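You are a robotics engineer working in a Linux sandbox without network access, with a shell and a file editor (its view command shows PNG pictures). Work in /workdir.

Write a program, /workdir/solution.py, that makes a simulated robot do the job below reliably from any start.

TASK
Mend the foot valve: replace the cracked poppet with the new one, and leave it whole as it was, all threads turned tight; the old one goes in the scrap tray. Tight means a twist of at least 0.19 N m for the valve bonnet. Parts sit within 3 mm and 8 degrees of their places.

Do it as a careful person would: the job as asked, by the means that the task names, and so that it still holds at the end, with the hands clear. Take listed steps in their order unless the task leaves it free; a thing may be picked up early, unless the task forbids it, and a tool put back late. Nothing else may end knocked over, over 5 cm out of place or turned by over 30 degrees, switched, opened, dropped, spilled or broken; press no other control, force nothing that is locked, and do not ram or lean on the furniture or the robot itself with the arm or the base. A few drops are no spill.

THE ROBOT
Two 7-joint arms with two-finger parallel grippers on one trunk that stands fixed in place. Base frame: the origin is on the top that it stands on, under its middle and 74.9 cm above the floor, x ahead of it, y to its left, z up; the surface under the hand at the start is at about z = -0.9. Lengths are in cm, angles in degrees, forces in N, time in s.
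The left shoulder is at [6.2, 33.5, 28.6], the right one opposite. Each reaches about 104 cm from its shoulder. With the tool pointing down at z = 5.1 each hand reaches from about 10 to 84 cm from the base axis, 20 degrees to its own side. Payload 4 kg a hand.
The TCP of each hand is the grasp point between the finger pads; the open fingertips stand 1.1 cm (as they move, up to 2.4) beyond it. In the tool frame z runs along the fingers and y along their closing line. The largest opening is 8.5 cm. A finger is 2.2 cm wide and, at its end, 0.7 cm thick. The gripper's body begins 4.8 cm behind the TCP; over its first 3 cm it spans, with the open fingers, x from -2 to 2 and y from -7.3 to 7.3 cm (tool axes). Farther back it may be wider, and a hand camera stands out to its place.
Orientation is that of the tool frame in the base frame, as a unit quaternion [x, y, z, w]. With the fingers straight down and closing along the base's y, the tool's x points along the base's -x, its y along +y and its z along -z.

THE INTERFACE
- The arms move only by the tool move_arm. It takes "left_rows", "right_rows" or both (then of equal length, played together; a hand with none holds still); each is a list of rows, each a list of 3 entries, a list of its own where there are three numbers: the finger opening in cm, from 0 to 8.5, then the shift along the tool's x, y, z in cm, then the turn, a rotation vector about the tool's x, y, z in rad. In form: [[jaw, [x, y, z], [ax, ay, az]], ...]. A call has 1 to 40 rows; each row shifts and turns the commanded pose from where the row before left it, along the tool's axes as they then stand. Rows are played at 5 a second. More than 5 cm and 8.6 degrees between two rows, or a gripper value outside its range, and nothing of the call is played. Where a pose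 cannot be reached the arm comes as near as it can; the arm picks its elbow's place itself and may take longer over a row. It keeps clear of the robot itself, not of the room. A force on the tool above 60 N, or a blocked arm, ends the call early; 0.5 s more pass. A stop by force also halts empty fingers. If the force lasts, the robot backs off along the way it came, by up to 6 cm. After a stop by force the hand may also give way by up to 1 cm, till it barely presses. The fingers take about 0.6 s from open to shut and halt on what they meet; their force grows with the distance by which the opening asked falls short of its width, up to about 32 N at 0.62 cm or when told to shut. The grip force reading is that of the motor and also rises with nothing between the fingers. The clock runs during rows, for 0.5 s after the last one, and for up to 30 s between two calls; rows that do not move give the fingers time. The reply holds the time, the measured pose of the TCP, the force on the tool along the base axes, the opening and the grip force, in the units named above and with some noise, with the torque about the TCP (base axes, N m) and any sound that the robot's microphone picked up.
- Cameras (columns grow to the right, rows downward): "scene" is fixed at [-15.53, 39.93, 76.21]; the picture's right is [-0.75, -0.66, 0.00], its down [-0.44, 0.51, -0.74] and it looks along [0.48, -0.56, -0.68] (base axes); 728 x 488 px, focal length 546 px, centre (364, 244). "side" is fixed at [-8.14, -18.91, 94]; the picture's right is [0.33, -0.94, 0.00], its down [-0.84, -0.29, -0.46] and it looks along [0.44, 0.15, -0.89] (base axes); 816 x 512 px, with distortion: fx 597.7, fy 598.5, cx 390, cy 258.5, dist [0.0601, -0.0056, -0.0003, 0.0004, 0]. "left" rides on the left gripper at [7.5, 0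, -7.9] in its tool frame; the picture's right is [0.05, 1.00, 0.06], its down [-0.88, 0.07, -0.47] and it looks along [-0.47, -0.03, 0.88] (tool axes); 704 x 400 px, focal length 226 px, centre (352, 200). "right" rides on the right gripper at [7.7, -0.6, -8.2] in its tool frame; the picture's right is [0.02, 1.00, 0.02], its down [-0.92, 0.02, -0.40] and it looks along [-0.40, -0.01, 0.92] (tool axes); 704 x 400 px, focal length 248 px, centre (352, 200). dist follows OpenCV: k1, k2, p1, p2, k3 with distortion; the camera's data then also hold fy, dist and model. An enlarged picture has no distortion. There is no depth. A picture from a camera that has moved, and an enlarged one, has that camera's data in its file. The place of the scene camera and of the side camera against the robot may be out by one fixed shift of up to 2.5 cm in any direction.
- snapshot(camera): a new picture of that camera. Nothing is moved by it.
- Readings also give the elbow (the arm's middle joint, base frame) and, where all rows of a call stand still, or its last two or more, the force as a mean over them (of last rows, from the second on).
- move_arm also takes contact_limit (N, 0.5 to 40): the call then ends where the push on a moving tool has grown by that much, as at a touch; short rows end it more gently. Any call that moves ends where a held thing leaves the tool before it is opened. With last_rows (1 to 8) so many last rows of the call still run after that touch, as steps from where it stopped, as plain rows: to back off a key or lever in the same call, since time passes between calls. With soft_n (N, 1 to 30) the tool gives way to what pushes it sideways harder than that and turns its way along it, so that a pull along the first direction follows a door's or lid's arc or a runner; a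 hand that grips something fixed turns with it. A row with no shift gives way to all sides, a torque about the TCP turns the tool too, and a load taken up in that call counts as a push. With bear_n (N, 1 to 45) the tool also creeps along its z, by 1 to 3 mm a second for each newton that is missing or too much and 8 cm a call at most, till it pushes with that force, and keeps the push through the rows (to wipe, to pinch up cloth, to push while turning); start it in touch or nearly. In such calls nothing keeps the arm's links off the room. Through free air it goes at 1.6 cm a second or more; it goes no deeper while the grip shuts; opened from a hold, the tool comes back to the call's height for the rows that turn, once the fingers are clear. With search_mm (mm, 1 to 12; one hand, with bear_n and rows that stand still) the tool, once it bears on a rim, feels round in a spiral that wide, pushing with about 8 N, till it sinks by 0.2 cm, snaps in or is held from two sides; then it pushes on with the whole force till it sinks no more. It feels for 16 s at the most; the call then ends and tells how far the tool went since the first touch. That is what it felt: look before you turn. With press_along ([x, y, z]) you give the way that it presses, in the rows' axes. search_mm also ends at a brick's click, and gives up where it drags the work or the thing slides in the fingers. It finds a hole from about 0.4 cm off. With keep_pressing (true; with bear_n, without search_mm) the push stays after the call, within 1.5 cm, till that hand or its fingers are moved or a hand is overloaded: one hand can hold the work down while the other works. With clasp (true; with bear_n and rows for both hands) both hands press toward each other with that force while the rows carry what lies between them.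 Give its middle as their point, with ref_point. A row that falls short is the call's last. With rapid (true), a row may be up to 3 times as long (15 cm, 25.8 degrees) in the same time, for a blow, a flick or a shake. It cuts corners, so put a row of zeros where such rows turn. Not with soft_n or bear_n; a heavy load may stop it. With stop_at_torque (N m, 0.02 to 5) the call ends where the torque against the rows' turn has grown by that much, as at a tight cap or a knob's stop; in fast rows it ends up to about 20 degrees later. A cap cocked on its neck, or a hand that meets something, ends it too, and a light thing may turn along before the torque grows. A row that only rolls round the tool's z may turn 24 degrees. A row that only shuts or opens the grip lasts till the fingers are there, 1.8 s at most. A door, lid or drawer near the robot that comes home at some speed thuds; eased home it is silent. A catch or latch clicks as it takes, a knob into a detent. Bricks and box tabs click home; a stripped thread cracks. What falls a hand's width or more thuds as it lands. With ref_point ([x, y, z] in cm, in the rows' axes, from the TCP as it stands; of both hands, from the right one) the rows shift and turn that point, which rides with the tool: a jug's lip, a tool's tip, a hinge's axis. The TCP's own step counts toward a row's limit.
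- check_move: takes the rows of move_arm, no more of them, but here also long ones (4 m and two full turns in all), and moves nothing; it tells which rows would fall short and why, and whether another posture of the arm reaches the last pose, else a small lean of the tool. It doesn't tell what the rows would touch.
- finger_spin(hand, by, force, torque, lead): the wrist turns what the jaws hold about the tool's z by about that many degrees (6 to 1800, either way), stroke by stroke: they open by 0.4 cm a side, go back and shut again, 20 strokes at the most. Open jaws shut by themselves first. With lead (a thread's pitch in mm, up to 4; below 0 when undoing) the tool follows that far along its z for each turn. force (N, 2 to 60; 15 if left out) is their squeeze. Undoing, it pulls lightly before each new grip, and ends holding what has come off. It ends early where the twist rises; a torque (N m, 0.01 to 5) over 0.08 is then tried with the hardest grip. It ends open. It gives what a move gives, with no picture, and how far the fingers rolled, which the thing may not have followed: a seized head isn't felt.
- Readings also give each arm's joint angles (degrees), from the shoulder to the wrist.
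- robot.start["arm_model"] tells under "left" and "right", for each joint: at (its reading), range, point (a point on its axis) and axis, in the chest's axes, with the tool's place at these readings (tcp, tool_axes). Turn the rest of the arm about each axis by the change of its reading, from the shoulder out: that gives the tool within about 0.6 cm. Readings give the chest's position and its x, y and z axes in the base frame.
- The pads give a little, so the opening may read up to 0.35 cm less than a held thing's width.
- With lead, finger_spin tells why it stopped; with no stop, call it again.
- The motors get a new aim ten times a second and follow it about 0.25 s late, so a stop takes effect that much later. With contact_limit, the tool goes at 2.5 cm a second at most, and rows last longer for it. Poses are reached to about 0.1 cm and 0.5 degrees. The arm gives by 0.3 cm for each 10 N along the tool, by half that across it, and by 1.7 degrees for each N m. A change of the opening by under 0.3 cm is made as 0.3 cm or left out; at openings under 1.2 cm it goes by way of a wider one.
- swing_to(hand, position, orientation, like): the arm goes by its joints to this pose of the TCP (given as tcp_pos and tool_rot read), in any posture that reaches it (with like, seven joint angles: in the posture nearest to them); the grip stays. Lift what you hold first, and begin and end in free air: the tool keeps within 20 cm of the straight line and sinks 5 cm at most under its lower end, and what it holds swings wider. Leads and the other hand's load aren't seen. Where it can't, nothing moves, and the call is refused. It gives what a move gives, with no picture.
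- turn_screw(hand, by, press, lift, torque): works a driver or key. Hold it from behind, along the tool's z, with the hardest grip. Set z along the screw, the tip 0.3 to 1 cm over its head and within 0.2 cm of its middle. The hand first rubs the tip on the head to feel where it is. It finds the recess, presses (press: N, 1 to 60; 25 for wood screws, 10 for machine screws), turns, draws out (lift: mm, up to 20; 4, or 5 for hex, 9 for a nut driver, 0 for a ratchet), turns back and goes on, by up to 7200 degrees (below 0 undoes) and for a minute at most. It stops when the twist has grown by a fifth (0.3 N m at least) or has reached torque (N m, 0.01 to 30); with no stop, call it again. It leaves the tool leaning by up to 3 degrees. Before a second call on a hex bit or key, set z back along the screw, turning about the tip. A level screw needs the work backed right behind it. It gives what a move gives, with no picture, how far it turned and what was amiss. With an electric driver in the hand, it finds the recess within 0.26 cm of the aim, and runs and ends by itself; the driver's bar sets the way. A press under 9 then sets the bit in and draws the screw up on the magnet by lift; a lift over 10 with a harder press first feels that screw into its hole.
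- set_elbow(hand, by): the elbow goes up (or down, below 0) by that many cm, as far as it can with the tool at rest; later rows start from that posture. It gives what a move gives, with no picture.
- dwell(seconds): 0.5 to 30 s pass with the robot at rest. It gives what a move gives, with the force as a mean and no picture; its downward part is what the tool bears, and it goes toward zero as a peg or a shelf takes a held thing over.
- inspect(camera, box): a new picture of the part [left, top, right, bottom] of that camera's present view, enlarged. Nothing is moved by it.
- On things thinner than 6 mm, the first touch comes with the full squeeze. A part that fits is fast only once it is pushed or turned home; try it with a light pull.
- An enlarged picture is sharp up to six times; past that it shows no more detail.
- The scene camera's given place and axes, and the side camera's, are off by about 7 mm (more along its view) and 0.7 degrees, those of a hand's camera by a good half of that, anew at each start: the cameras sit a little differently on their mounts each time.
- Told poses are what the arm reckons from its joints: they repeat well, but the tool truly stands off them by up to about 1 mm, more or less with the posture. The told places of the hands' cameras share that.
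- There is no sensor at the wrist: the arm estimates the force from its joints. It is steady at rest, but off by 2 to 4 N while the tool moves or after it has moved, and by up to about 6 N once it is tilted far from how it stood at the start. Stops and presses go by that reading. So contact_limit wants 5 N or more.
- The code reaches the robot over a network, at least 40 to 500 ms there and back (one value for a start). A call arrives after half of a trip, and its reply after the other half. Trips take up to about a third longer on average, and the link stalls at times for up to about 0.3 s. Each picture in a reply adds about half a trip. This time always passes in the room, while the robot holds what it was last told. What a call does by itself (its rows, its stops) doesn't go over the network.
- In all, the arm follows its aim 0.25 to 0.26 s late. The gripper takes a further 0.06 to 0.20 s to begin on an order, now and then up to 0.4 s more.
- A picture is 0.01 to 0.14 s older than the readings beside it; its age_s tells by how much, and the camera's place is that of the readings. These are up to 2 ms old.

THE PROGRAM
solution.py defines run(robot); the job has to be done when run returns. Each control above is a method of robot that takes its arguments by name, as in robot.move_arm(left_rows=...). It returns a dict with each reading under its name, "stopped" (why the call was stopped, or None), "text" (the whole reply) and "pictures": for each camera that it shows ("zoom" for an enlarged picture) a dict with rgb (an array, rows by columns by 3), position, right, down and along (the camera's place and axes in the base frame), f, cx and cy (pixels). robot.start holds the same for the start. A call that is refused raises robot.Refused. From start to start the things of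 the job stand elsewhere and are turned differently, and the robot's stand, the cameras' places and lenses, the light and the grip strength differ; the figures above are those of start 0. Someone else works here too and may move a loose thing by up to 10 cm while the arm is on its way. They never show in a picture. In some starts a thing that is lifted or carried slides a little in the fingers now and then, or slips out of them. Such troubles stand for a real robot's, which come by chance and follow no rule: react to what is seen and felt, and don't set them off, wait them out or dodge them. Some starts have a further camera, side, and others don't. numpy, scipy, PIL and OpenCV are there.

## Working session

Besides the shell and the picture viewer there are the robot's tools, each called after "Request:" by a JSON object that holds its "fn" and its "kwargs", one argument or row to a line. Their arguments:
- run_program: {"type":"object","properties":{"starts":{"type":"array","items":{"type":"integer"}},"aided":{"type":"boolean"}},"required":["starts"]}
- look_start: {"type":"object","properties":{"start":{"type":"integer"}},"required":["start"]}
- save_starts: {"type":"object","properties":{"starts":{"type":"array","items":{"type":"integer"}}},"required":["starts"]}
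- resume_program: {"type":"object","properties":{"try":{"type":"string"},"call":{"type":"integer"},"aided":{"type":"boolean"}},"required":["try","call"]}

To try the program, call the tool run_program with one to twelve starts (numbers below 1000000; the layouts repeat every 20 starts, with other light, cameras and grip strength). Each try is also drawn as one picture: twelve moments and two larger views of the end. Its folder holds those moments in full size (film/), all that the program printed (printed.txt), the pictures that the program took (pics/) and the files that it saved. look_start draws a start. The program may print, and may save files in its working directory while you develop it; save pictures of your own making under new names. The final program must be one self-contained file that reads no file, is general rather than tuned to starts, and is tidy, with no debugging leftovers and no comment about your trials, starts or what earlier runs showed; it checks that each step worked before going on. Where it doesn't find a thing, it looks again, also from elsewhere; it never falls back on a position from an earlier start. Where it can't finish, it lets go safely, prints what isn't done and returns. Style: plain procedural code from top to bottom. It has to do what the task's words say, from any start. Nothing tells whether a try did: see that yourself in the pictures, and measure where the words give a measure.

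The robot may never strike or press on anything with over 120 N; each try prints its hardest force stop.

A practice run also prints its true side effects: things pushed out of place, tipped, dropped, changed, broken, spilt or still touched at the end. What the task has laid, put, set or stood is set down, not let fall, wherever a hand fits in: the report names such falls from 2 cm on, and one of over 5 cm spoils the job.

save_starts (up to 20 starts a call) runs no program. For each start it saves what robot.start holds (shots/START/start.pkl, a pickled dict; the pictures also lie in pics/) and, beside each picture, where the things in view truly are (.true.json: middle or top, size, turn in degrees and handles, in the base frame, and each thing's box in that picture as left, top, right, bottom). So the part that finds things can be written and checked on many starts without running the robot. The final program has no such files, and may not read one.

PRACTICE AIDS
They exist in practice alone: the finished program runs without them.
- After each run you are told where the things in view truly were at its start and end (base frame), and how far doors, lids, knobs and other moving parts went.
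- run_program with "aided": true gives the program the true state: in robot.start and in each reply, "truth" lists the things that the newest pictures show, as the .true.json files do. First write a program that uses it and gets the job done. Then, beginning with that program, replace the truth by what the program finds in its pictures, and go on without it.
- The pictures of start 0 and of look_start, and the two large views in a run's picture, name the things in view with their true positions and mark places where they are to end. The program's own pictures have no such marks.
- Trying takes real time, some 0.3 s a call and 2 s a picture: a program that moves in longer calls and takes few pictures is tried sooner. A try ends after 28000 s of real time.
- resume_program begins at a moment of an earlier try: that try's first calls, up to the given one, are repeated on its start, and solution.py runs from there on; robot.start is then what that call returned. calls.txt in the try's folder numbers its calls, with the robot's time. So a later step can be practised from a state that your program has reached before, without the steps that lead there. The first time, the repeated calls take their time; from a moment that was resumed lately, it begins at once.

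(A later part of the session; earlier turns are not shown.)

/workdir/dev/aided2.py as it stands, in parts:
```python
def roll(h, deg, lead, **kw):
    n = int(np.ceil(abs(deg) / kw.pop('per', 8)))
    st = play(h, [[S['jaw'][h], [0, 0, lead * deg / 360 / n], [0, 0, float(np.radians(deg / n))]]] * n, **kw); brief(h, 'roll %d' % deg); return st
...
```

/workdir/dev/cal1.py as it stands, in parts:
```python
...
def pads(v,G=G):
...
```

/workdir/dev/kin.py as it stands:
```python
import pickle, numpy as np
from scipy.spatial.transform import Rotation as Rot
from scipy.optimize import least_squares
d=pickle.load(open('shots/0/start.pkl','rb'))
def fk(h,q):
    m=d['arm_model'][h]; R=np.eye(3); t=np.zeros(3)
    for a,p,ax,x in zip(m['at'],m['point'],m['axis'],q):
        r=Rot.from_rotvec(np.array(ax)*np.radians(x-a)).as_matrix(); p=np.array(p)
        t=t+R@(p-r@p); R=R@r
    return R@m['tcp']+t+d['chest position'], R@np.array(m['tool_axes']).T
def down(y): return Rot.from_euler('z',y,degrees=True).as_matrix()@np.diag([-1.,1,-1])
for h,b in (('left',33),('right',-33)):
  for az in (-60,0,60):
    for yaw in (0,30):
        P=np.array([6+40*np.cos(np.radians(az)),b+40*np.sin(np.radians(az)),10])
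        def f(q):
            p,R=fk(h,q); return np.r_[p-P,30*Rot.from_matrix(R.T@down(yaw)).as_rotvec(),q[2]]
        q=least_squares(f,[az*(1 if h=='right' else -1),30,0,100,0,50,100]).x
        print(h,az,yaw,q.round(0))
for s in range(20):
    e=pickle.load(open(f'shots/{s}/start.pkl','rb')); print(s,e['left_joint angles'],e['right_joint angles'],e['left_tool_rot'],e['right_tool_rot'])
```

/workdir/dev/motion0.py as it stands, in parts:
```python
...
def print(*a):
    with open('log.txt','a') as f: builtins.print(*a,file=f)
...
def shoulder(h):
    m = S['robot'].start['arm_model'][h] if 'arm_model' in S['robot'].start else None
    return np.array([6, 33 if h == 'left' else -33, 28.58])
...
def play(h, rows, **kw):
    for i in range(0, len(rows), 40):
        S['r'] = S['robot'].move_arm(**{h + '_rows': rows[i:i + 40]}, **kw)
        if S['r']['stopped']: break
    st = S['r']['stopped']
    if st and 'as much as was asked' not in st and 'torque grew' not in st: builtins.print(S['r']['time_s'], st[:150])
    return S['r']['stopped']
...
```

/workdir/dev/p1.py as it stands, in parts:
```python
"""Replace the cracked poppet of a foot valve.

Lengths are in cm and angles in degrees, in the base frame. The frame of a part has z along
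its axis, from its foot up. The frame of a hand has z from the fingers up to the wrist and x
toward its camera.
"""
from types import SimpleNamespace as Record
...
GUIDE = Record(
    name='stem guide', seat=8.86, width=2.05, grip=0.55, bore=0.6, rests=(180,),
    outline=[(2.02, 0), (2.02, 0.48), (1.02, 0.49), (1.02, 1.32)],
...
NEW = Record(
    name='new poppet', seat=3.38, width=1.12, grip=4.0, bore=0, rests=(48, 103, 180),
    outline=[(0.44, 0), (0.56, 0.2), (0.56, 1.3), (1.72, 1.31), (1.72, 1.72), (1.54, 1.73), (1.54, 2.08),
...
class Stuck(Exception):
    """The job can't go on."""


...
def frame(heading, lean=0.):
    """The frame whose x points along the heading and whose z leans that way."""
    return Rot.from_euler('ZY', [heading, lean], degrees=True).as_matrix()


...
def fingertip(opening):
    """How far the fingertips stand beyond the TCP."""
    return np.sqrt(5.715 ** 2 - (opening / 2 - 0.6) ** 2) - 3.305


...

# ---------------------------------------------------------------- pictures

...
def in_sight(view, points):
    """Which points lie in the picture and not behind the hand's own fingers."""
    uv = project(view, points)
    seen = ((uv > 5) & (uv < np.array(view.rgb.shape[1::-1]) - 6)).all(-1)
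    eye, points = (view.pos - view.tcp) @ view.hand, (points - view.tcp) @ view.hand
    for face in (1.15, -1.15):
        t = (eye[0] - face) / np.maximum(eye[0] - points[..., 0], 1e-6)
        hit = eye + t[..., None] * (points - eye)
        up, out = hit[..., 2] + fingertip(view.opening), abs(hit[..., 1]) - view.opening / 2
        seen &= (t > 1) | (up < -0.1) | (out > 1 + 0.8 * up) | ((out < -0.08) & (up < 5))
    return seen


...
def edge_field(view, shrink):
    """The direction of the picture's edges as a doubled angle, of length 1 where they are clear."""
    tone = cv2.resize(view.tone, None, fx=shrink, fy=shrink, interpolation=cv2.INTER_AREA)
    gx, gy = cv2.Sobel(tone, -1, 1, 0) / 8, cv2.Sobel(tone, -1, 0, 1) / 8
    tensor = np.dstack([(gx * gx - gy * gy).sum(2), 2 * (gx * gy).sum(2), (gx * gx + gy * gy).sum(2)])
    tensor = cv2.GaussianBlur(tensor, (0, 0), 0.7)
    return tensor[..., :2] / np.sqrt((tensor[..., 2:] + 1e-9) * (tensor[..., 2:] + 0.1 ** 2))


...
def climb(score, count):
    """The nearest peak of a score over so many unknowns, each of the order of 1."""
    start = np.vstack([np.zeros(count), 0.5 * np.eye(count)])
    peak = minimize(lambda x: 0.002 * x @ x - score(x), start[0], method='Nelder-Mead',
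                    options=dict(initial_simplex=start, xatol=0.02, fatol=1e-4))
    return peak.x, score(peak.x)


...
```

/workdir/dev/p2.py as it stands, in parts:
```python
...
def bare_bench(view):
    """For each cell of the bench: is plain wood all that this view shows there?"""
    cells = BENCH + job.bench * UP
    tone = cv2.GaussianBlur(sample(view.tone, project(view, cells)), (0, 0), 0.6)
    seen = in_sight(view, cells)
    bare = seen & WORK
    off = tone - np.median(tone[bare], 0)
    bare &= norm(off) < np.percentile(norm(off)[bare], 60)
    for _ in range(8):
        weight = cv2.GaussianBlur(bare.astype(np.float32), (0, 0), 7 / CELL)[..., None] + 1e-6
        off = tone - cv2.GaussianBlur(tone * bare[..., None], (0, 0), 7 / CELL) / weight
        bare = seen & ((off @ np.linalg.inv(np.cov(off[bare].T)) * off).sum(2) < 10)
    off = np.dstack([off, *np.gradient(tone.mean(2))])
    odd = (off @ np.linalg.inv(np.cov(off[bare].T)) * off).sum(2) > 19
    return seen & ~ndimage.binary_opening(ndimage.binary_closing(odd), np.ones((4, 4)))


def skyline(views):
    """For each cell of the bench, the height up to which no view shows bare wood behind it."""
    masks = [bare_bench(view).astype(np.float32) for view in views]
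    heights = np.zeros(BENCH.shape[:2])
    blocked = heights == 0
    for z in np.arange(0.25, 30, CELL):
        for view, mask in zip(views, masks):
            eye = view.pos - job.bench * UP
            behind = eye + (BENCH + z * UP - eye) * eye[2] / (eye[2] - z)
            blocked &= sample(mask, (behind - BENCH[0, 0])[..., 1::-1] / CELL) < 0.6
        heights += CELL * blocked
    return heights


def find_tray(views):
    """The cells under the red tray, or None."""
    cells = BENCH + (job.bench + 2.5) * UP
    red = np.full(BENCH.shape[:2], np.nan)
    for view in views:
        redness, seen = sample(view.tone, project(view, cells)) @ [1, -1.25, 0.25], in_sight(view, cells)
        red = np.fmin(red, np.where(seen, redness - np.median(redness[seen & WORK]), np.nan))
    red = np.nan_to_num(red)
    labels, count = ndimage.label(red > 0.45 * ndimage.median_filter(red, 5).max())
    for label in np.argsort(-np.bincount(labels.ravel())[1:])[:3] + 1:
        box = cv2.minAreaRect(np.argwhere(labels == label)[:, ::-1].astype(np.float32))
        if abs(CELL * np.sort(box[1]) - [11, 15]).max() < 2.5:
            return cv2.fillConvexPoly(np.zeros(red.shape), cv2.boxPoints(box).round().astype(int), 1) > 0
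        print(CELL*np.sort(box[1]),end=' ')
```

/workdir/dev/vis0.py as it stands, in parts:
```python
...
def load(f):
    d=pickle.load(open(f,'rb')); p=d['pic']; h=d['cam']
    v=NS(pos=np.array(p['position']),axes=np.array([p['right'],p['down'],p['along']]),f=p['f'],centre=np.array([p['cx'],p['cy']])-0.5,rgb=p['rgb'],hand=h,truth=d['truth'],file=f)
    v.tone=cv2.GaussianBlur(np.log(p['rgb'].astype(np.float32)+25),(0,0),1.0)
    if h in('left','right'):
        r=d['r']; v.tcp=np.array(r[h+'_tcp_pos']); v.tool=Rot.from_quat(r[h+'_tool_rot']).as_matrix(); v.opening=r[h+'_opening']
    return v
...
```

View /tmp/m.png

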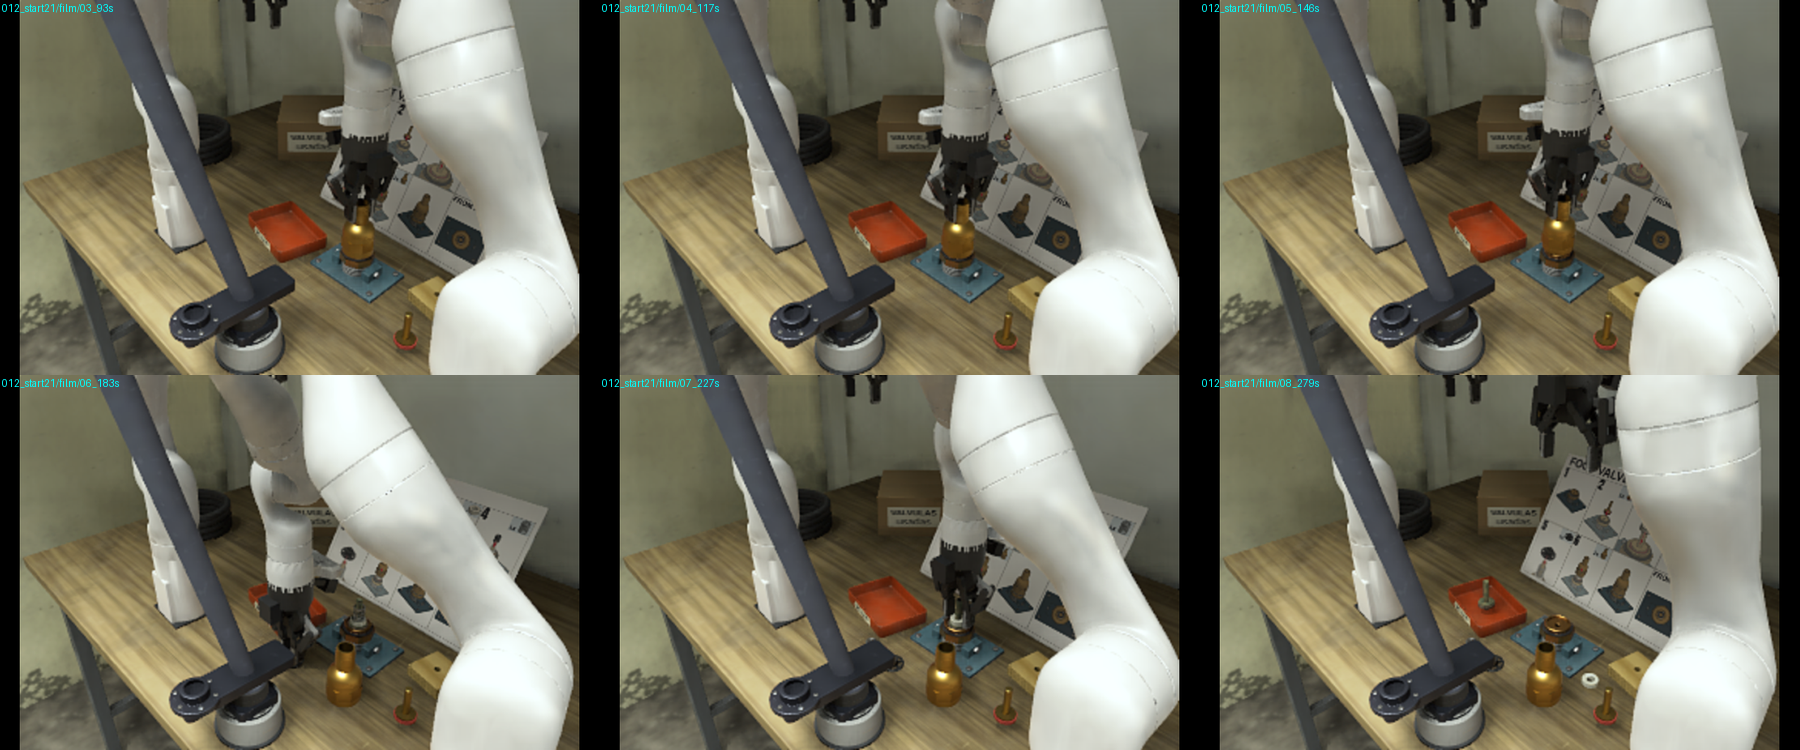

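```bash
cd /workdir && cat > dev/main.py <<'EOF'
"""Replace the cracked poppet of a foot valve.

Lengths are in cm and angles in degrees, in the base frame. The frame of a part has z along
its axis, from its foot up. The frame of a hand has z from the fingers up to the wrist and x
toward its camera.
"""
from types import SimpleNamespace as Record

import cv2
import numpy as np
from scipy import ndimage
from scipy.optimize import minimize
from scipy.spatial.transform import Rotation as Rot

UP = np.array([0., 0., 1.])
FLAT = np.array([1., 1., 0.])
FLIP = np.diag([1., -1., -1.])  # between a hand's frame and its tool frame
SIDES = {'left': 1, 'right': -1}
STATIONS = [(37, 27, 36), (26, 14, 38), (44, 8, 42), (26, 48, 38)]  # to look from, for the left hand
STROKE = 90  # degrees that the bonnet turns in one grip
PITCH = 0.2
TWIST = 0.3  # N m: well over the 0.19 asked, since the arm only estimates it

# The round parts at their nominal size. outline, rings: (radius, height over the foot) of what a
# camera sees as edges; seat: height of the foot over the bench in the whole valve; width, grip:
# where the fingertips take it; rests: leans at which it can lie; least: score that counts as seen.
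BONNET = Record(
    name='bonnet', seat=4.66, width=2.95, grip=6.8, bore=1.13, rests=(90, 180), least=0.58,
    outline=[(2.78, 0), (2.7, 4.5), (2.48, 5.3), (2.05, 5.95), (1.53, 6.35), (1.52, 8.9), (1.39, 9.72)],
    rings=[(2.7, 0), (1.52, 6.35), (1.39, 9.72), (1.13, 9.73)])
GUIDE = Record(
    name='stem guide', seat=8.86, width=2.05, grip=0.6, bore=0.6, rests=(180,), least=0.66,
    outline=[(2.02, 0), (2.02, 0.48), (1.02, 0.49), (1.02, 1.32)],
    rings=[(2.02, 0), (1.74, 0), (0.6, 0), (2.02, 0.48), (1.74, 0.49), (1.02, 1.32), (0.6, 1.32)])
SPRING = Record(
    name='spring', seat=6.36, width=2.0, grip=0.35, bore=0.8, rests=(90,), least=0.48,
    outline=[(0.98, 0), (0.98, 2.5)],
    rings=[(r, z) for r in (0.8, 0.98) for z in (0.04, *np.linspace(0.04, 2.46, 10), 2.46)])
SPACER = Record(
    name='spacer', seat=5.48, width=2.66, grip=0.18, bore=0.6, rests=(90,), least=0.66,
    outline=[(1.33, 0), (1.33, 0.87)],
    rings=[(1.33, 0), (0.6, 0), (1.33, 0.87), (0.6, 0.87)])
NEW = Record(
    name='new poppet', seat=3.38, width=1.12, grip=4.0, bore=0, rests=(48, 103, 180), least=0.55,
    outline=[(0.44, 0), (0.56, 0.2), (0.56, 1.3), (1.72, 1.31), (1.72, 1.72), (1.54, 1.73), (1.54, 2.08),
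             (0.56, 2.09), (0.56, 6.65), (0.44, 6.85)],
    rings=[(0.44, 0), (1.72, 1.31), (1.72, 1.72), (1.54, 2.08), (0.56, 2.09), (0.56, 6.65), (0.44, 6.85)])
OLD = Record(**{**vars(NEW), 'name': 'cracked poppet', 'least': 0.5})
PARTS = (BONNET, GUIDE, SPRING, SPACER, OLD, NEW)

job = Record()  # what has been found out so far


class Mishap(Exception):
    """A step went wrong and can be tried again."""


class Stuck(Exception):
    """The job can't go on."""


# ---------------------------------------------------------------- geometry

def norm(v):
    return np.linalg.norm(v, axis=-1)


def wrap(angle):
    return (angle + 180) % 360 - 180


def bearing(v):
    return np.degrees(np.arctan2(v[..., 1], v[..., 0]))


def frame(heading, lean=0.):
    """The frame whose x points along the heading and whose z leans that way."""
    return Rot.from_euler('ZY', [heading, lean], degrees=True).as_matrix()


def heading_of(turn):
    return wrap(bearing(turn[:, 1]) - 90)


def lean_of(axis):
    return np.degrees(np.arccos(np.clip(axis[2], -1, 1)))


def lattice(*ranges):
    return np.stack(np.meshgrid(*ranges, indexing='ij'), -1)


def fingertip(opening):
    """How far the fingertips stand beyond the TCP."""
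    return np.sqrt(5.715 ** 2 - (opening / 2 - 0.6) ** 2) - 3.305


def height(part):
    return job.size * part.outline[-1][1]


def underside(part, axis):
    """How far a part with this axis reaches below its foot."""
    return job.size * max(r * norm(axis[:2]) - z * axis[2] for r, z in part.outline)


def middle(part, place):
    return place.foot + height(part) / 2 * place.axis


def resting(part, spot, axis):
    """The place of a part that rests with its middle over the spot."""
    return Record(foot=spot + underside(part, axis) * UP - height(part) / 2 * axis * FLAT, axis=axis)


def seated(part):
    """The place of a part in the whole valve."""
    return Record(foot=job.valve + job.size * part.seat * UP, axis=UP)


def in_valve(part, place):
    off = place.foot - seated(part).foot
    return norm(off[:2]) < 0.6 and abs(off[2]) < (1.3 if part is BONNET else 0.5) and lean_of(place.axis) < 8


# ---------------------------------------------------------------- pictures

def project(view, points):
    c = (points - view.pos) @ view.axes.T
    return view.centre + view.f * c[..., :2] / np.maximum(c[..., 2:], 0.1)


def sample(image, uv):
    return cv2.remap(image, uv.astype(np.float32), None, cv2.INTER_LINEAR)


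def look(hand, point=None, half=None):
    """A view from a hand's camera: all of it, or enlarged to about half cm round the point."""
    tcp, turn = pose(hand)
    if point is None:
        picture = job.robot.snapshot(camera=hand)['pictures'][hand]
    else:
        whole = job.whole_view[hand]
        point = (point - tcp) @ turn @ whole.turn.T + whole.tcp
        size = np.array(whole.tone.shape[1::-1])
        share = 2 * half * whole.f / max((point - whole.pos) @ whole.axes[2], 1) / size[1]
        box = size / 2 * np.clip(share, 1 / 6, 1)
        uv = np.clip(project(whole, point), box, size - box)
        picture = job.robot.inspect(camera=hand, box=[round(v) for v in (*uv - box, *uv + box)])['pictures']['zoom']
    axes = np.array([picture[key] for key in ('right', 'down', 'along')])
    return Record(pos=picture['position'] + job.mount_error[hand] @ axes, axes=axes, f=picture['f'],
                  centre=np.array([picture['cx'], picture['cy']]) - 0.5, tcp=tcp, turn=turn, opening=opening(hand),
                  tone=cv2.GaussianBlur(np.log(picture['rgb'].astype(np.float32) + 25), (0, 0), 0.8), fields={})


def in_sight(view, points):
    """Which points lie in the picture and not behind the hand's own fingers."""
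    uv = project(view, points)
    seen = ((uv > 5) & (uv < np.array(view.tone.shape[1::-1]) - 6)).all(-1)
    eye, points = (view.pos - view.tcp) @ view.turn, (points - view.tcp) @ view.turn
    for face in (1.15, -1.15):
        t = (eye[0] - face) / np.maximum(eye[0] - points[..., 0], 1e-6)
        hit = eye + t[..., None] * (points - eye)
        up, out = hit[..., 2] + fingertip(view.opening), abs(hit[..., 1]) - view.opening / 2
        seen &= (t > 1) | (up < -0.1) | (out > 1 + 0.8 * up) | ((out < -0.08) & (up < 5))
    return seen


def normals(view, points, tangents):
    """The normals, in the picture, of pieces of edge."""
    along = project(view, points + 0.01 * tangents) - project(view, points)
    return along[:, ::-1] * [1, -1] / (norm(along)[:, None] + 1e-12)


def edge_field(view, shrink):
    """The direction of the picture's edges as a doubled angle, of length 1 where they are clear."""
    if shrink not in view.fields:
        tone = cv2.resize(view.tone, None, fx=shrink, fy=shrink, interpolation=cv2.INTER_AREA)
        gx, gy = cv2.Sobel(tone, -1, 1, 0) / 8, cv2.Sobel(tone, -1, 0, 1) / 8
        tensor = np.dstack([(gx * gx - gy * gy).sum(2), 2 * (gx * gy).sum(2), (gx * gx + gy * gy).sum(2)])
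        tensor = cv2.GaussianBlur(tensor, (0, 0), 0.7)
        view.fields[shrink] = tensor[..., :2] / np.sqrt((tensor[..., 2:] + 1e-9) * (tensor[..., 2:] + 0.1 ** 2))
    return view.fields[shrink]


def agreement(view, points, tangents, step):
    """How well the picture's edges run along a model's, within about step cm (1 at best).

    points holds one row of the model's points for each place that is tried.
    """
    if not len(tangents):
        return np.zeros(len(points))
    central = points[len(points) // 2]
    shrink = min(1., 2 ** (round(2 * np.log2(2.2 * norm(central[0] - view.pos) / view.f / step)) / 2))
    field = sample(edge_field(view, shrink), (project(view, points) + 0.5) * shrink - 0.5)
    nx, ny = normals(view, central, tangents).T
    return field.reshape(len(points), -1) @ np.column_stack([nx * nx - ny * ny, 2 * nx * ny]).ravel() / len(nx)


def climb(score, count):
    """The nearest peak of a score over so many unknowns, each of the order of 1, and its height."""
    start = np.vstack([np.zeros(count), 0.5 * np.eye(count)])
    peak = minimize(lambda x: 0.002 * x @ x - score(x), start[0], method='Nelder-Mead',
                    options=dict(initial_simplex=start, xatol=0.02, fatol=1e-4))
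    return peak.x, score(peak.x)


def mount_error(views):
    """How far a hand's camera sits off its told place, from where it sees the light sides of the pads."""
    borders = [((0.164, 3.6), (0.164, 0.6), 12), ((0.671, 1.5), (0.671, 3.6), 8), ((0.6, 3.73), (0.24, 3.73), 5)]
    models = []
    for view in views:
        points, tangents = [], []
        for side in (-1, 1):
            for *ends, count in borders:
                a, b = np.array([(1.11, side * (view.opening / 2 + y), z - fingertip(view.opening)) for y, z in ends])
                points += list(np.linspace(a, b, count))
                tangents += [side * (b - a)] * count
        points = view.tcp + points @ view.turn.T
        slope = np.dstack(np.gradient(cv2.GaussianBlur(view.tone.mean(2), (0, 0), 1.5))[::-1])
        slope /= np.hypot(norm(slope), 0.02)[..., None]
        models.append((view, points, normals(view, points, tangents @ view.turn.T), slope))

    def score(errors):
        return np.mean([(sample(slope, project(view, points - (errors @ view.axes)[:, None])) * inward).sum(2)
                        for view, points, inward, slope in models], (0, 2))

    across = np.arange(-1.4, 1.4, 0.04)
    errors = lattice(across, across, np.arange(-2.4, 2.4, 0.1)).reshape(len(across), -1, 3)
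    rough = errors.reshape(-1, 3)[np.argmax([score(row) for row in errors])]
    x, match = climb(lambda x: score(rough + 0.05 * x[None])[0], 3)
    return rough + 0.05 * x, match


# ---------------------------------------------------------------- parts in pictures

def edge_pieces(part):
    """Short pieces of the rings (r, z, 0, 0, angle) and of the outline (r, z, dr, dz, side)."""
    pieces = [(r, z, 0, 0, angle) for r, z in part.rings for angle in np.arange(0, 2 * np.pi, 0.12 / r)]
    for p, q in zip(np.array(part.outline), np.array(part.outline[1:])):
        along = (q - p) / norm(q - p)
        pieces += [(*p + t * along, *along, side) for t in np.arange(0.06, norm(q - p), 0.12) for side in (-1, 1)]
    return np.array(pieces).T


def part_edges(view, part, place, count):
    """Points and tangents spread evenly over what a view shows of a part's rings and outline."""
    r, z, dr, dz, angle = part.pieces
    across = np.cross(place.axis, view.pos - place.foot) + 1e-9
    basis = np.array([np.cross(across, place.axis) / norm(across), across / norm(across), place.axis])
    eye = basis @ (view.pos - place.foot) / job.size
    ring = dz == 0
    grazing = (r + dr * (eye[2] - z) / (dz + ring)) / eye[0]
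    angle = np.where(ring, angle, angle * np.arccos(np.clip(grazing, -1, 1)))
    cos, sin = np.cos(angle), np.sin(angle)
    points = np.column_stack([r * cos, r * sin, z])
    tangents = np.column_stack([dr * cos - ring * sin, dr * sin + ring * cos, dz]) @ basis

    rays = points + np.geomspace(0.1, 9, 16)[:, None, None] * (eye - points) / norm(eye - points)[:, None]
    ray_r, ray_z = np.hypot(rays[..., 0], rays[..., 1]), rays[..., 2]
    wall, level = np.array(part.outline).T
    hidden = (ray_r > part.bore + 0.02) & (ray_r < np.interp(ray_z, level, wall, 0, 0) - 0.02)
    if 0 < part.bore < 1 and in_valve(part, place):
        hidden |= (ray_r < NEW.width / 2) & (ray_z < NEW.seat + NEW.outline[-1][1] - part.seat)
    points = place.foot + job.size * points @ basis
    shown = (ring | (abs(grazing) < 1)) & ~hidden.any(0)
    keep = shown & in_sight(view, points)
    if keep.sum() <= 0.4 * shown.sum():
        return points[:0], tangents[:0]
    run = np.cumsum(keep * norm(project(view, points + 0.01 * tangents) - project(view, points)))
    chosen = np.searchsorted(run, (np.arange(count) + 0.5) / count * run[-1])
    return points[chosen], tangents[chosen]


def search(views, part, guesses, reach, step):
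    """Slide each guessed place sideways by up to reach to where it fits best; the best come first."""
    steps = np.arange(-reach, reach + 1e-6, step)
    shifts = lattice(steps, steps, [0.]).reshape(-1, 1, 3)
    found = []
    for guess in guesses:
        score = 0
        for view in views:
            points, tangents = part_edges(view, part, guess, 80)
            score += agreement(view, points + shifts, tangents, step) / len(views)
        found.append(Record(foot=guess.foot + shifts[score.argmax(), 0], axis=guess.axis, score=score.max()))
    return sorted(found, key=lambda place: -place.score)


def refine(views, part, place, rise=0.05, tilt=0.):
    """Fit a part closely; rise and tilt (rad) tell how unsure its height and its lean are."""
    models = [part_edges(view, part, place, 300) for view in views]
    pivot = middle(part, place)
    sight = (views[0].pos - pivot) / (views[0].pos - pivot)[2]
    shifts = np.array([[0.2, 0, 0], [0, 0.2, 0], rise * sight])
    turns = np.diag([tilt, tilt, 0.08])[[tilt > 0, tilt > 0, abs(place.axis[2]) < 0.99]]

    def moved(x, points, directions):
        turn = Rot.from_rotvec(x[3:] @ turns).as_matrix().T
        return pivot + x[:3] @ shifts + (points - pivot) @ turn, directions @ turn

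    x, score = climb(lambda x: np.mean([agreement(view, *moved(x, points[None], tangents), 0.07)
                                        for view, (points, tangents) in zip(views, models)]), 3 + len(turns))
    foot, axis = moved(x, place.foot, place.axis)
    return Record(foot=foot, axis=axis, score=score)


def apart(part, places, count):
    """The first few of the places that don't lie on one another."""
    chosen = []
    for place in places:
        if len(chosen) < count and all(norm(middle(part, place) - middle(part, other)) > 2.5 for other in chosen):
            chosen.append(place)
    return chosen


def is_it(view, part, place):
    """Does the part fit well enough? The poppets differ only in colour: the new one's seal is red."""
    if place.score < part.least or part.bore:
        return place.score >= part.least
    turn = frame(bearing(place.axis), lean_of(place.axis))
    outward = np.array([turn @ frame(angle)[:, 0] for angle in range(0, 360, 10)])
    outward = outward[np.argsort(outward @ (place.foot - view.pos))[:12]]
    seal = place.foot + job.size * (1.7 * outward + 1.55 * place.axis)
    return (np.median(sample(view.tone, project(view, seal[None])) @ [1, -1.25, 0.25]) > 0.35) == (part is NEW)


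def look_at(hand, part, place, margin):
    return look(hand, middle(part, place), max(0.4 * height(part), 2) + margin)


def locate(hand, part, guess, reach):
    """The part's place within reach of the guess, from a new close view; None if it isn't there."""
    view = look_at(hand, part, guess, 0.6 + reach / 2)
    place = refine([view], part, search([view], part, [guess], reach, 0.1)[0])
    return place if place.score >= part.least * (0.85 if norm(place.foot - guess.foot) < 0.5 else 1) else None


# ---------------------------------------------------------------- the bench

CELL = 0.5
BENCH = lattice(np.arange(-12, 66, CELL), np.arange(-60, 60, CELL), [0.])[:, :, 0]
IN_FRONT = (abs(BENCH[..., 0] - 22) < 14) & (abs(BENCH[..., 1]) < 40)


def cells_near(point, distance):
    return norm(BENCH - point * FLAT) < distance


def cell_of(points):
    index = np.clip(np.round((points - BENCH[0, 0])[..., :2] / CELL), 0, np.array(BENCH.shape[:2]) - 1).astype(int)
    return index[..., 0], index[..., 1]


def bare_bench(view):
    """For each cell of the bench: is plain wood all that this view shows there?"""
    cells = BENCH + job.bench * UP
    tone = cv2.GaussianBlur(sample(view.tone, project(view, cells)), (0, 0), 0.6)
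    seen = in_sight(view, cells)
    bare = seen & IN_FRONT
    off = tone - np.median(tone[bare], 0)
    bare &= norm(off) < np.percentile(norm(off)[bare], 60)

    def oddness(values):
        return (values @ np.linalg.pinv(np.cov(values[bare].T)) * values).sum(2)

    for _ in range(8):
        weight = cv2.GaussianBlur(bare.astype(np.float32), (0, 0), 7 / CELL)[..., None] + 1e-6
        off = tone - cv2.GaussianBlur(tone * bare[..., None], (0, 0), 7 / CELL) / weight
        bare = seen & (oddness(off) < 10)
    odd = oddness(np.dstack([off, *np.gradient(tone.mean(2))])) > 19
    return seen & ~ndimage.binary_opening(ndimage.binary_closing(odd), np.ones((4, 4)))


def skyline(views):
    """For each cell of the bench, the height up to which no view shows bare wood behind it."""
    masks = [bare_bench(view).astype(np.float32) for view in views]
    heights = np.zeros(BENCH.shape[:2])
    blocked = heights == 0
    for z in np.arange(CELL / 2, 30, CELL):
        for view, mask in zip(views, masks):
            eye = view.pos - job.bench * UP
            behind = eye + (BENCH + z * UP - eye) * eye[2] / (eye[2] - z)
            blocked &= sample(mask, (behind - BENCH[0, 0])[..., 1::-1] / CELL) < 0.6
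        heights += CELL * blocked
    return heights


def fixed_things(views):
    """The heights of the valve's plate, clamps and body and of the robot's own feet."""
    corners = job.size * np.array([[6.75, 4.75, 0.8], [-6.75, 4.75, 0.8], [-6.75, -4.75, 0.8], [6.75, -4.75, 0.8]])
    sides = np.roll(corners, 1, 0) - corners
    points = np.concatenate([corners + t * sides for t in np.linspace(0.05, 0.95, 15)])
    turn = max((frame(heading) for heading in range(0, 180, 2)), key=lambda turn: sum(
        agreement(view, job.valve + points[None] @ turn.T, np.tile(sides, (15, 1)) @ turn.T, 0.6)[0] for view in views))
    x, y, _ = np.moveaxis(abs((BENCH - job.valve) @ turn) / job.size, 2, 0)
    heights = job.size * np.max([1.2 * (x < 6.75) * (y < 4.75), 2.8 * (x < 4.8) * (y < 2), 5.5 * (np.hypot(x, y) < 3.1)], 0)
    heights[(abs(BENCH[..., 0]) < 7) & (abs(BENCH[..., 1]) < 2.5) | cells_near(0 * UP, 5)] = 13
    heights[cells_near(0 * UP, 2) | cells_near(job.shoulder['left'], 5) | cells_near(job.shoulder['right'], 5)] = 30
    return heights


def find_tray(views):
    """The cells under the red tray, or None."""
    cells = BENCH + (job.bench + 2.5) * UP
    red = np.full(BENCH.shape[:2], np.nan)
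    for view in views:
        redness, seen = sample(view.tone, project(view, cells)) @ [1, -1.25, 0.25], in_sight(view, cells)
        red = np.fmin(red, np.where(seen, redness - np.median(redness[seen & IN_FRONT]), np.nan))
    red = np.nan_to_num(red)
    for share in (0.45, 0.3, 0.6):
        labels, _ = ndimage.label(red > share * ndimage.median_filter(red, 5).max())
        for label in np.argsort(-np.bincount(labels.ravel())[1:])[:3] + 1:
            box = cv2.minAreaRect(np.argwhere(labels == label)[:, ::-1].astype(np.float32))
            if abs(CELL * np.sort(box[1]) - [11, 15]).max() < 2.5:
                return cv2.fillConvexPoly(np.zeros(red.shape), cv2.boxPoints(box).round().astype(int), 1) > 0
    return None


def tray_depth():
    """How far inside the tray's rim each cell lies."""
    return CELL * ndimage.distance_transform_edt(job.tray)


def covered(part, margin=0.):
    """The heights up to which a part at its place covers the cells."""
    heights = np.zeros(BENCH.shape[:2])
    wall, level = job.size * np.array(part.outline).T
    for z in (*level, *np.arange(0, level[-1], 0.8)):
        r, centre = np.interp(z, level, wall), part.place.foot + z * part.place.axis
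        top = centre[2] + r * norm(part.place.axis[:2]) - job.bench
        heights = np.maximum(heights, top * cells_near(centre, r + margin))
    return heights


def measure_room(without):
    """Note, for each level over each cell, how far off the nearest thing other than this part is."""
    depth = tray_depth()
    heights = np.max([job.clutter, job.fixed, 3.2 * (depth > 0) * (depth < 1.2)]
                     + [covered(part) for part in PARTS if part is not without and part.place], 0)
    free = np.arange(0, 32, CELL) >= heights[..., None]
    job.room = CELL * (ndimage.distance_transform_edt(free) - ndimage.distance_transform_edt(~free))


def room_at(points):
    level = np.clip(np.round((points[..., 2] - job.bench) / CELL), 0, job.room.shape[2] - 1).astype(int)
    return job.room[(*cell_of(points), level)]


# ---------------------------------------------------------------- moving the hands

def pose(hand):
    return np.array(job.reply[hand + '_tcp_pos']), Rot.from_quat(job.reply[hand + '_tool_rot']).as_matrix() @ FLIP


def opening(hand):
    return job.reply[hand + '_opening']


def rows_through(hand, poses, step, swing):
    """Rows that lead straight from pose to pose; the wrist rolls the way that keeps it off its stops."""
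    rows, (tcp, turn) = [], pose(hand)
    for end in poses:
        places, turns = np.array([tcp, end[0]]), (turn, end[1])
        outward = bearing(places - job.shoulder[hand])
        headings = outward + wrap([heading_of(t) for t in turns] - outward)
        leans = [Rot.from_matrix(frame(h).T @ t).as_rotvec(degrees=True) for h, t in zip(headings, turns)]
        a, b = np.column_stack([places, headings, leans])
        for way in np.linspace(a, b, 2 + int(max(norm((b - a)[:3]) / step, norm((b - a)[3:]) / swing)))[1:]:
            then = frame(way[3]) @ Rot.from_rotvec(way[4:], degrees=True).as_matrix()
            rows.append([job.jaw[hand], (FLIP @ turn.T @ (way[:3] - tcp)).tolist(),
                         (FLIP @ Rot.from_matrix(turn.T @ then).as_rotvec()).tolist()])
            tcp, turn = way[:3], then
    return rows


def can_go(hand, poses):
    rows = rows_through(hand, poses, 15, 40)
    try:
        return 'every row is in reach' in job.robot.check_move(**{hand + '_rows': rows})['text']
    except job.robot.Refused:
        return False


def play(hand, rows, **limits):
    """Play the rows; True if a touch ended them."""
    for first in range(0, len(rows), 40):
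        job.reply = job.robot.move_arm(**{hand + '_rows': rows[first:first + 40]}, **limits)
        stopped = job.reply['stopped']
        if stopped and 'as much as was asked' in stopped:
            return True
        if stopped:
            raise Mishap(stopped)
    return False


def go(hand, *poses, step=3.5, swing=8.):
    play(hand, rows_through(hand, poses, step, swing))
    if norm(pose(hand)[0] - poses[-1][0]) > 1:
        raise Mishap(f'the {hand} hand fell short')


def settle(hand, tcp, turn):
    """Go to a pose close by, as exactly as the arm can."""
    for _ in range(3):
        if norm(pose(hand)[0] - tcp) > 0.06 or abs(pose(hand)[1] - turn).max() > 0.008:
            go(hand, (tcp, turn), step=0.5)


def feel(hand, tcp, turn, step, force=6):
    """Go toward a pose till something is in the way, and tell how far short the hand stays.

    The force is only an estimate, so a touch counts once it comes again at the same place.
    """
    short = np.inf
    while play(hand, rows_through(hand, [(tcp, turn)], step, 4), contact_limit=force):
        before, short, step = short, norm(pose(hand)[0] - tcp), 0.15
        if before - short < 0.15:
            return short
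    return 0.


def set_jaws(hand, width):
    job.jaw[hand] = float(np.clip(width, 0, 8.5))
    play(hand, [[job.jaw[hand], [0, 0, 0], [0, 0, 0]]])


def swing(hand, tcp, heading, posture):
    """Bring an arm into a posture; where the robot refuses, the arm stays as it is."""
    try:
        job.reply = job.robot.swing_to(hand=hand, position=[float(v) for v in tcp], like=[float(v) for v in posture],
                                       orientation=Rot.from_matrix(frame(heading) @ FLIP).as_quat().tolist())
    except job.robot.Refused as refusal:
        print('Keeping the posture:', refusal)


def straighten(hand):
    swing(hand, [38, 32 * SIDES[hand], 42], 0, [0, 5, 0, 80, 0, 95, 0])


def ways_to(hand, tcp, turn, start=None):
    """Ways to a pose that rise first and sink last: straight across, or round the robot's posts."""
    here, now = start or pose(hand)
    level = max(here[2], tcp[2]) * UP
    ends = [(here * FLAT + level, now), (tcp * FLAT + level, turn), (tcp, turn)]
    return [ends, [ends[0], (np.array([30, (here[1] + tcp[1]) / 2, 0]) + level, frame(0)), *ends[1:]]]


def travel(hand, tcp, turn, step=3.5):
    for way in ways_to(hand, tcp, turn):
        if can_go(hand, way):
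            return go(hand, *way, step=step)
    raise Mishap(f'the {hand} hand finds no way')


def make_way(hand, *places):
    """Take the other arm out of this one's way; it leans away from work close to its foot."""
    other = next(name for name in SIDES if name != hand)
    side, base = SIDES[other], job.shoulder[other] * FLAT
    if job.stance[other] == 'working':
        travel(other, np.array([28., 50 * side, 40]), frame(0))
        job.stance[other] = 'parked'
    for place in places:
        if norm(place * FLAT - base) < 19 and job.stance[other] == 'parked':
            inward = np.clip(-side * bearing(place - base), 0, 90)
            out = side * (113 - inward)
            swing(other, base + frame(out) @ [28, 0, 35.6], out, [inward * side, -30, -70 * side, 100, -30 * side, 100, 0])
            job.stance[other] = 'leaning'
    if job.stance[hand] == 'leaning':
        straighten(hand)
    job.stance[hand] = 'working'
EOF
python - <<'EOF' 2>&1 | tail -12
exec(open('/workdir/dev/kin.py').read().split("def down")[0])
np.set_printoptions(precision=1,suppress=True)
for h in('left','right'):
    print(np.array(d['arm_model'][h]['point']).round(1).tolist()[:4],d['arm_model'][h]['at'])
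    for q in([40,-30,70,100,30,100,0],[40,-30,-70,100,-30,100,0],[40,20,0,100,0,60,0]):
        p,R=fk(h,q); print(h,q,p,R[:,2],np.degrees(np.arctan2(R[1,0],R[0,0])).round())
EOF
```

```text
[[6.0, 33.0, -12.8], [6.2, 33.5, 0.0], [13.8, 30.7, 19.4], [20.8, 26.8, 38.9]] [24.82, 22.58, -13.59, 64.57, 5.16, 93.38, 142.88]
left [40, -30, 70, 100, 30, 100, 0] [14.2 59.7 35.6] [-0.2 -0.  -1. ] 28.0
left [40, -30, -70, 100, -30, 100, 0] [-19.6  22.8  34.4] [ 0.   0.2 -1. ] -108.0
left [40, 20, 0, 100, 0, 60, 0] [37.8  6.2 21.5] [-0. -0. -1.] -40.0
[[6.0, -33.0, -12.8], [5.6, -33.4, 0.0], [12.3, -41.4, 18.3], [19.1, -48.6, 36.9]] [-46.72, 29.73, -84.58, 79.89, 29.74, 96.1, 146.44]
right [40, -30, 70, 100, 30, 100, 0] [ 14.2 -59.7  35.6] [-0.2  0.  -1. ] -28.0
right [40, -30, -70, 100, -30, 100, 0] [-19.6 -22.7  34.4] [ 0.  -0.2 -1. ] 108.0
right [40, 20, 0, 100, 0, 60, 0] [37.8 -6.1 21.5] [ 0.  0. -1.] 40.0
```

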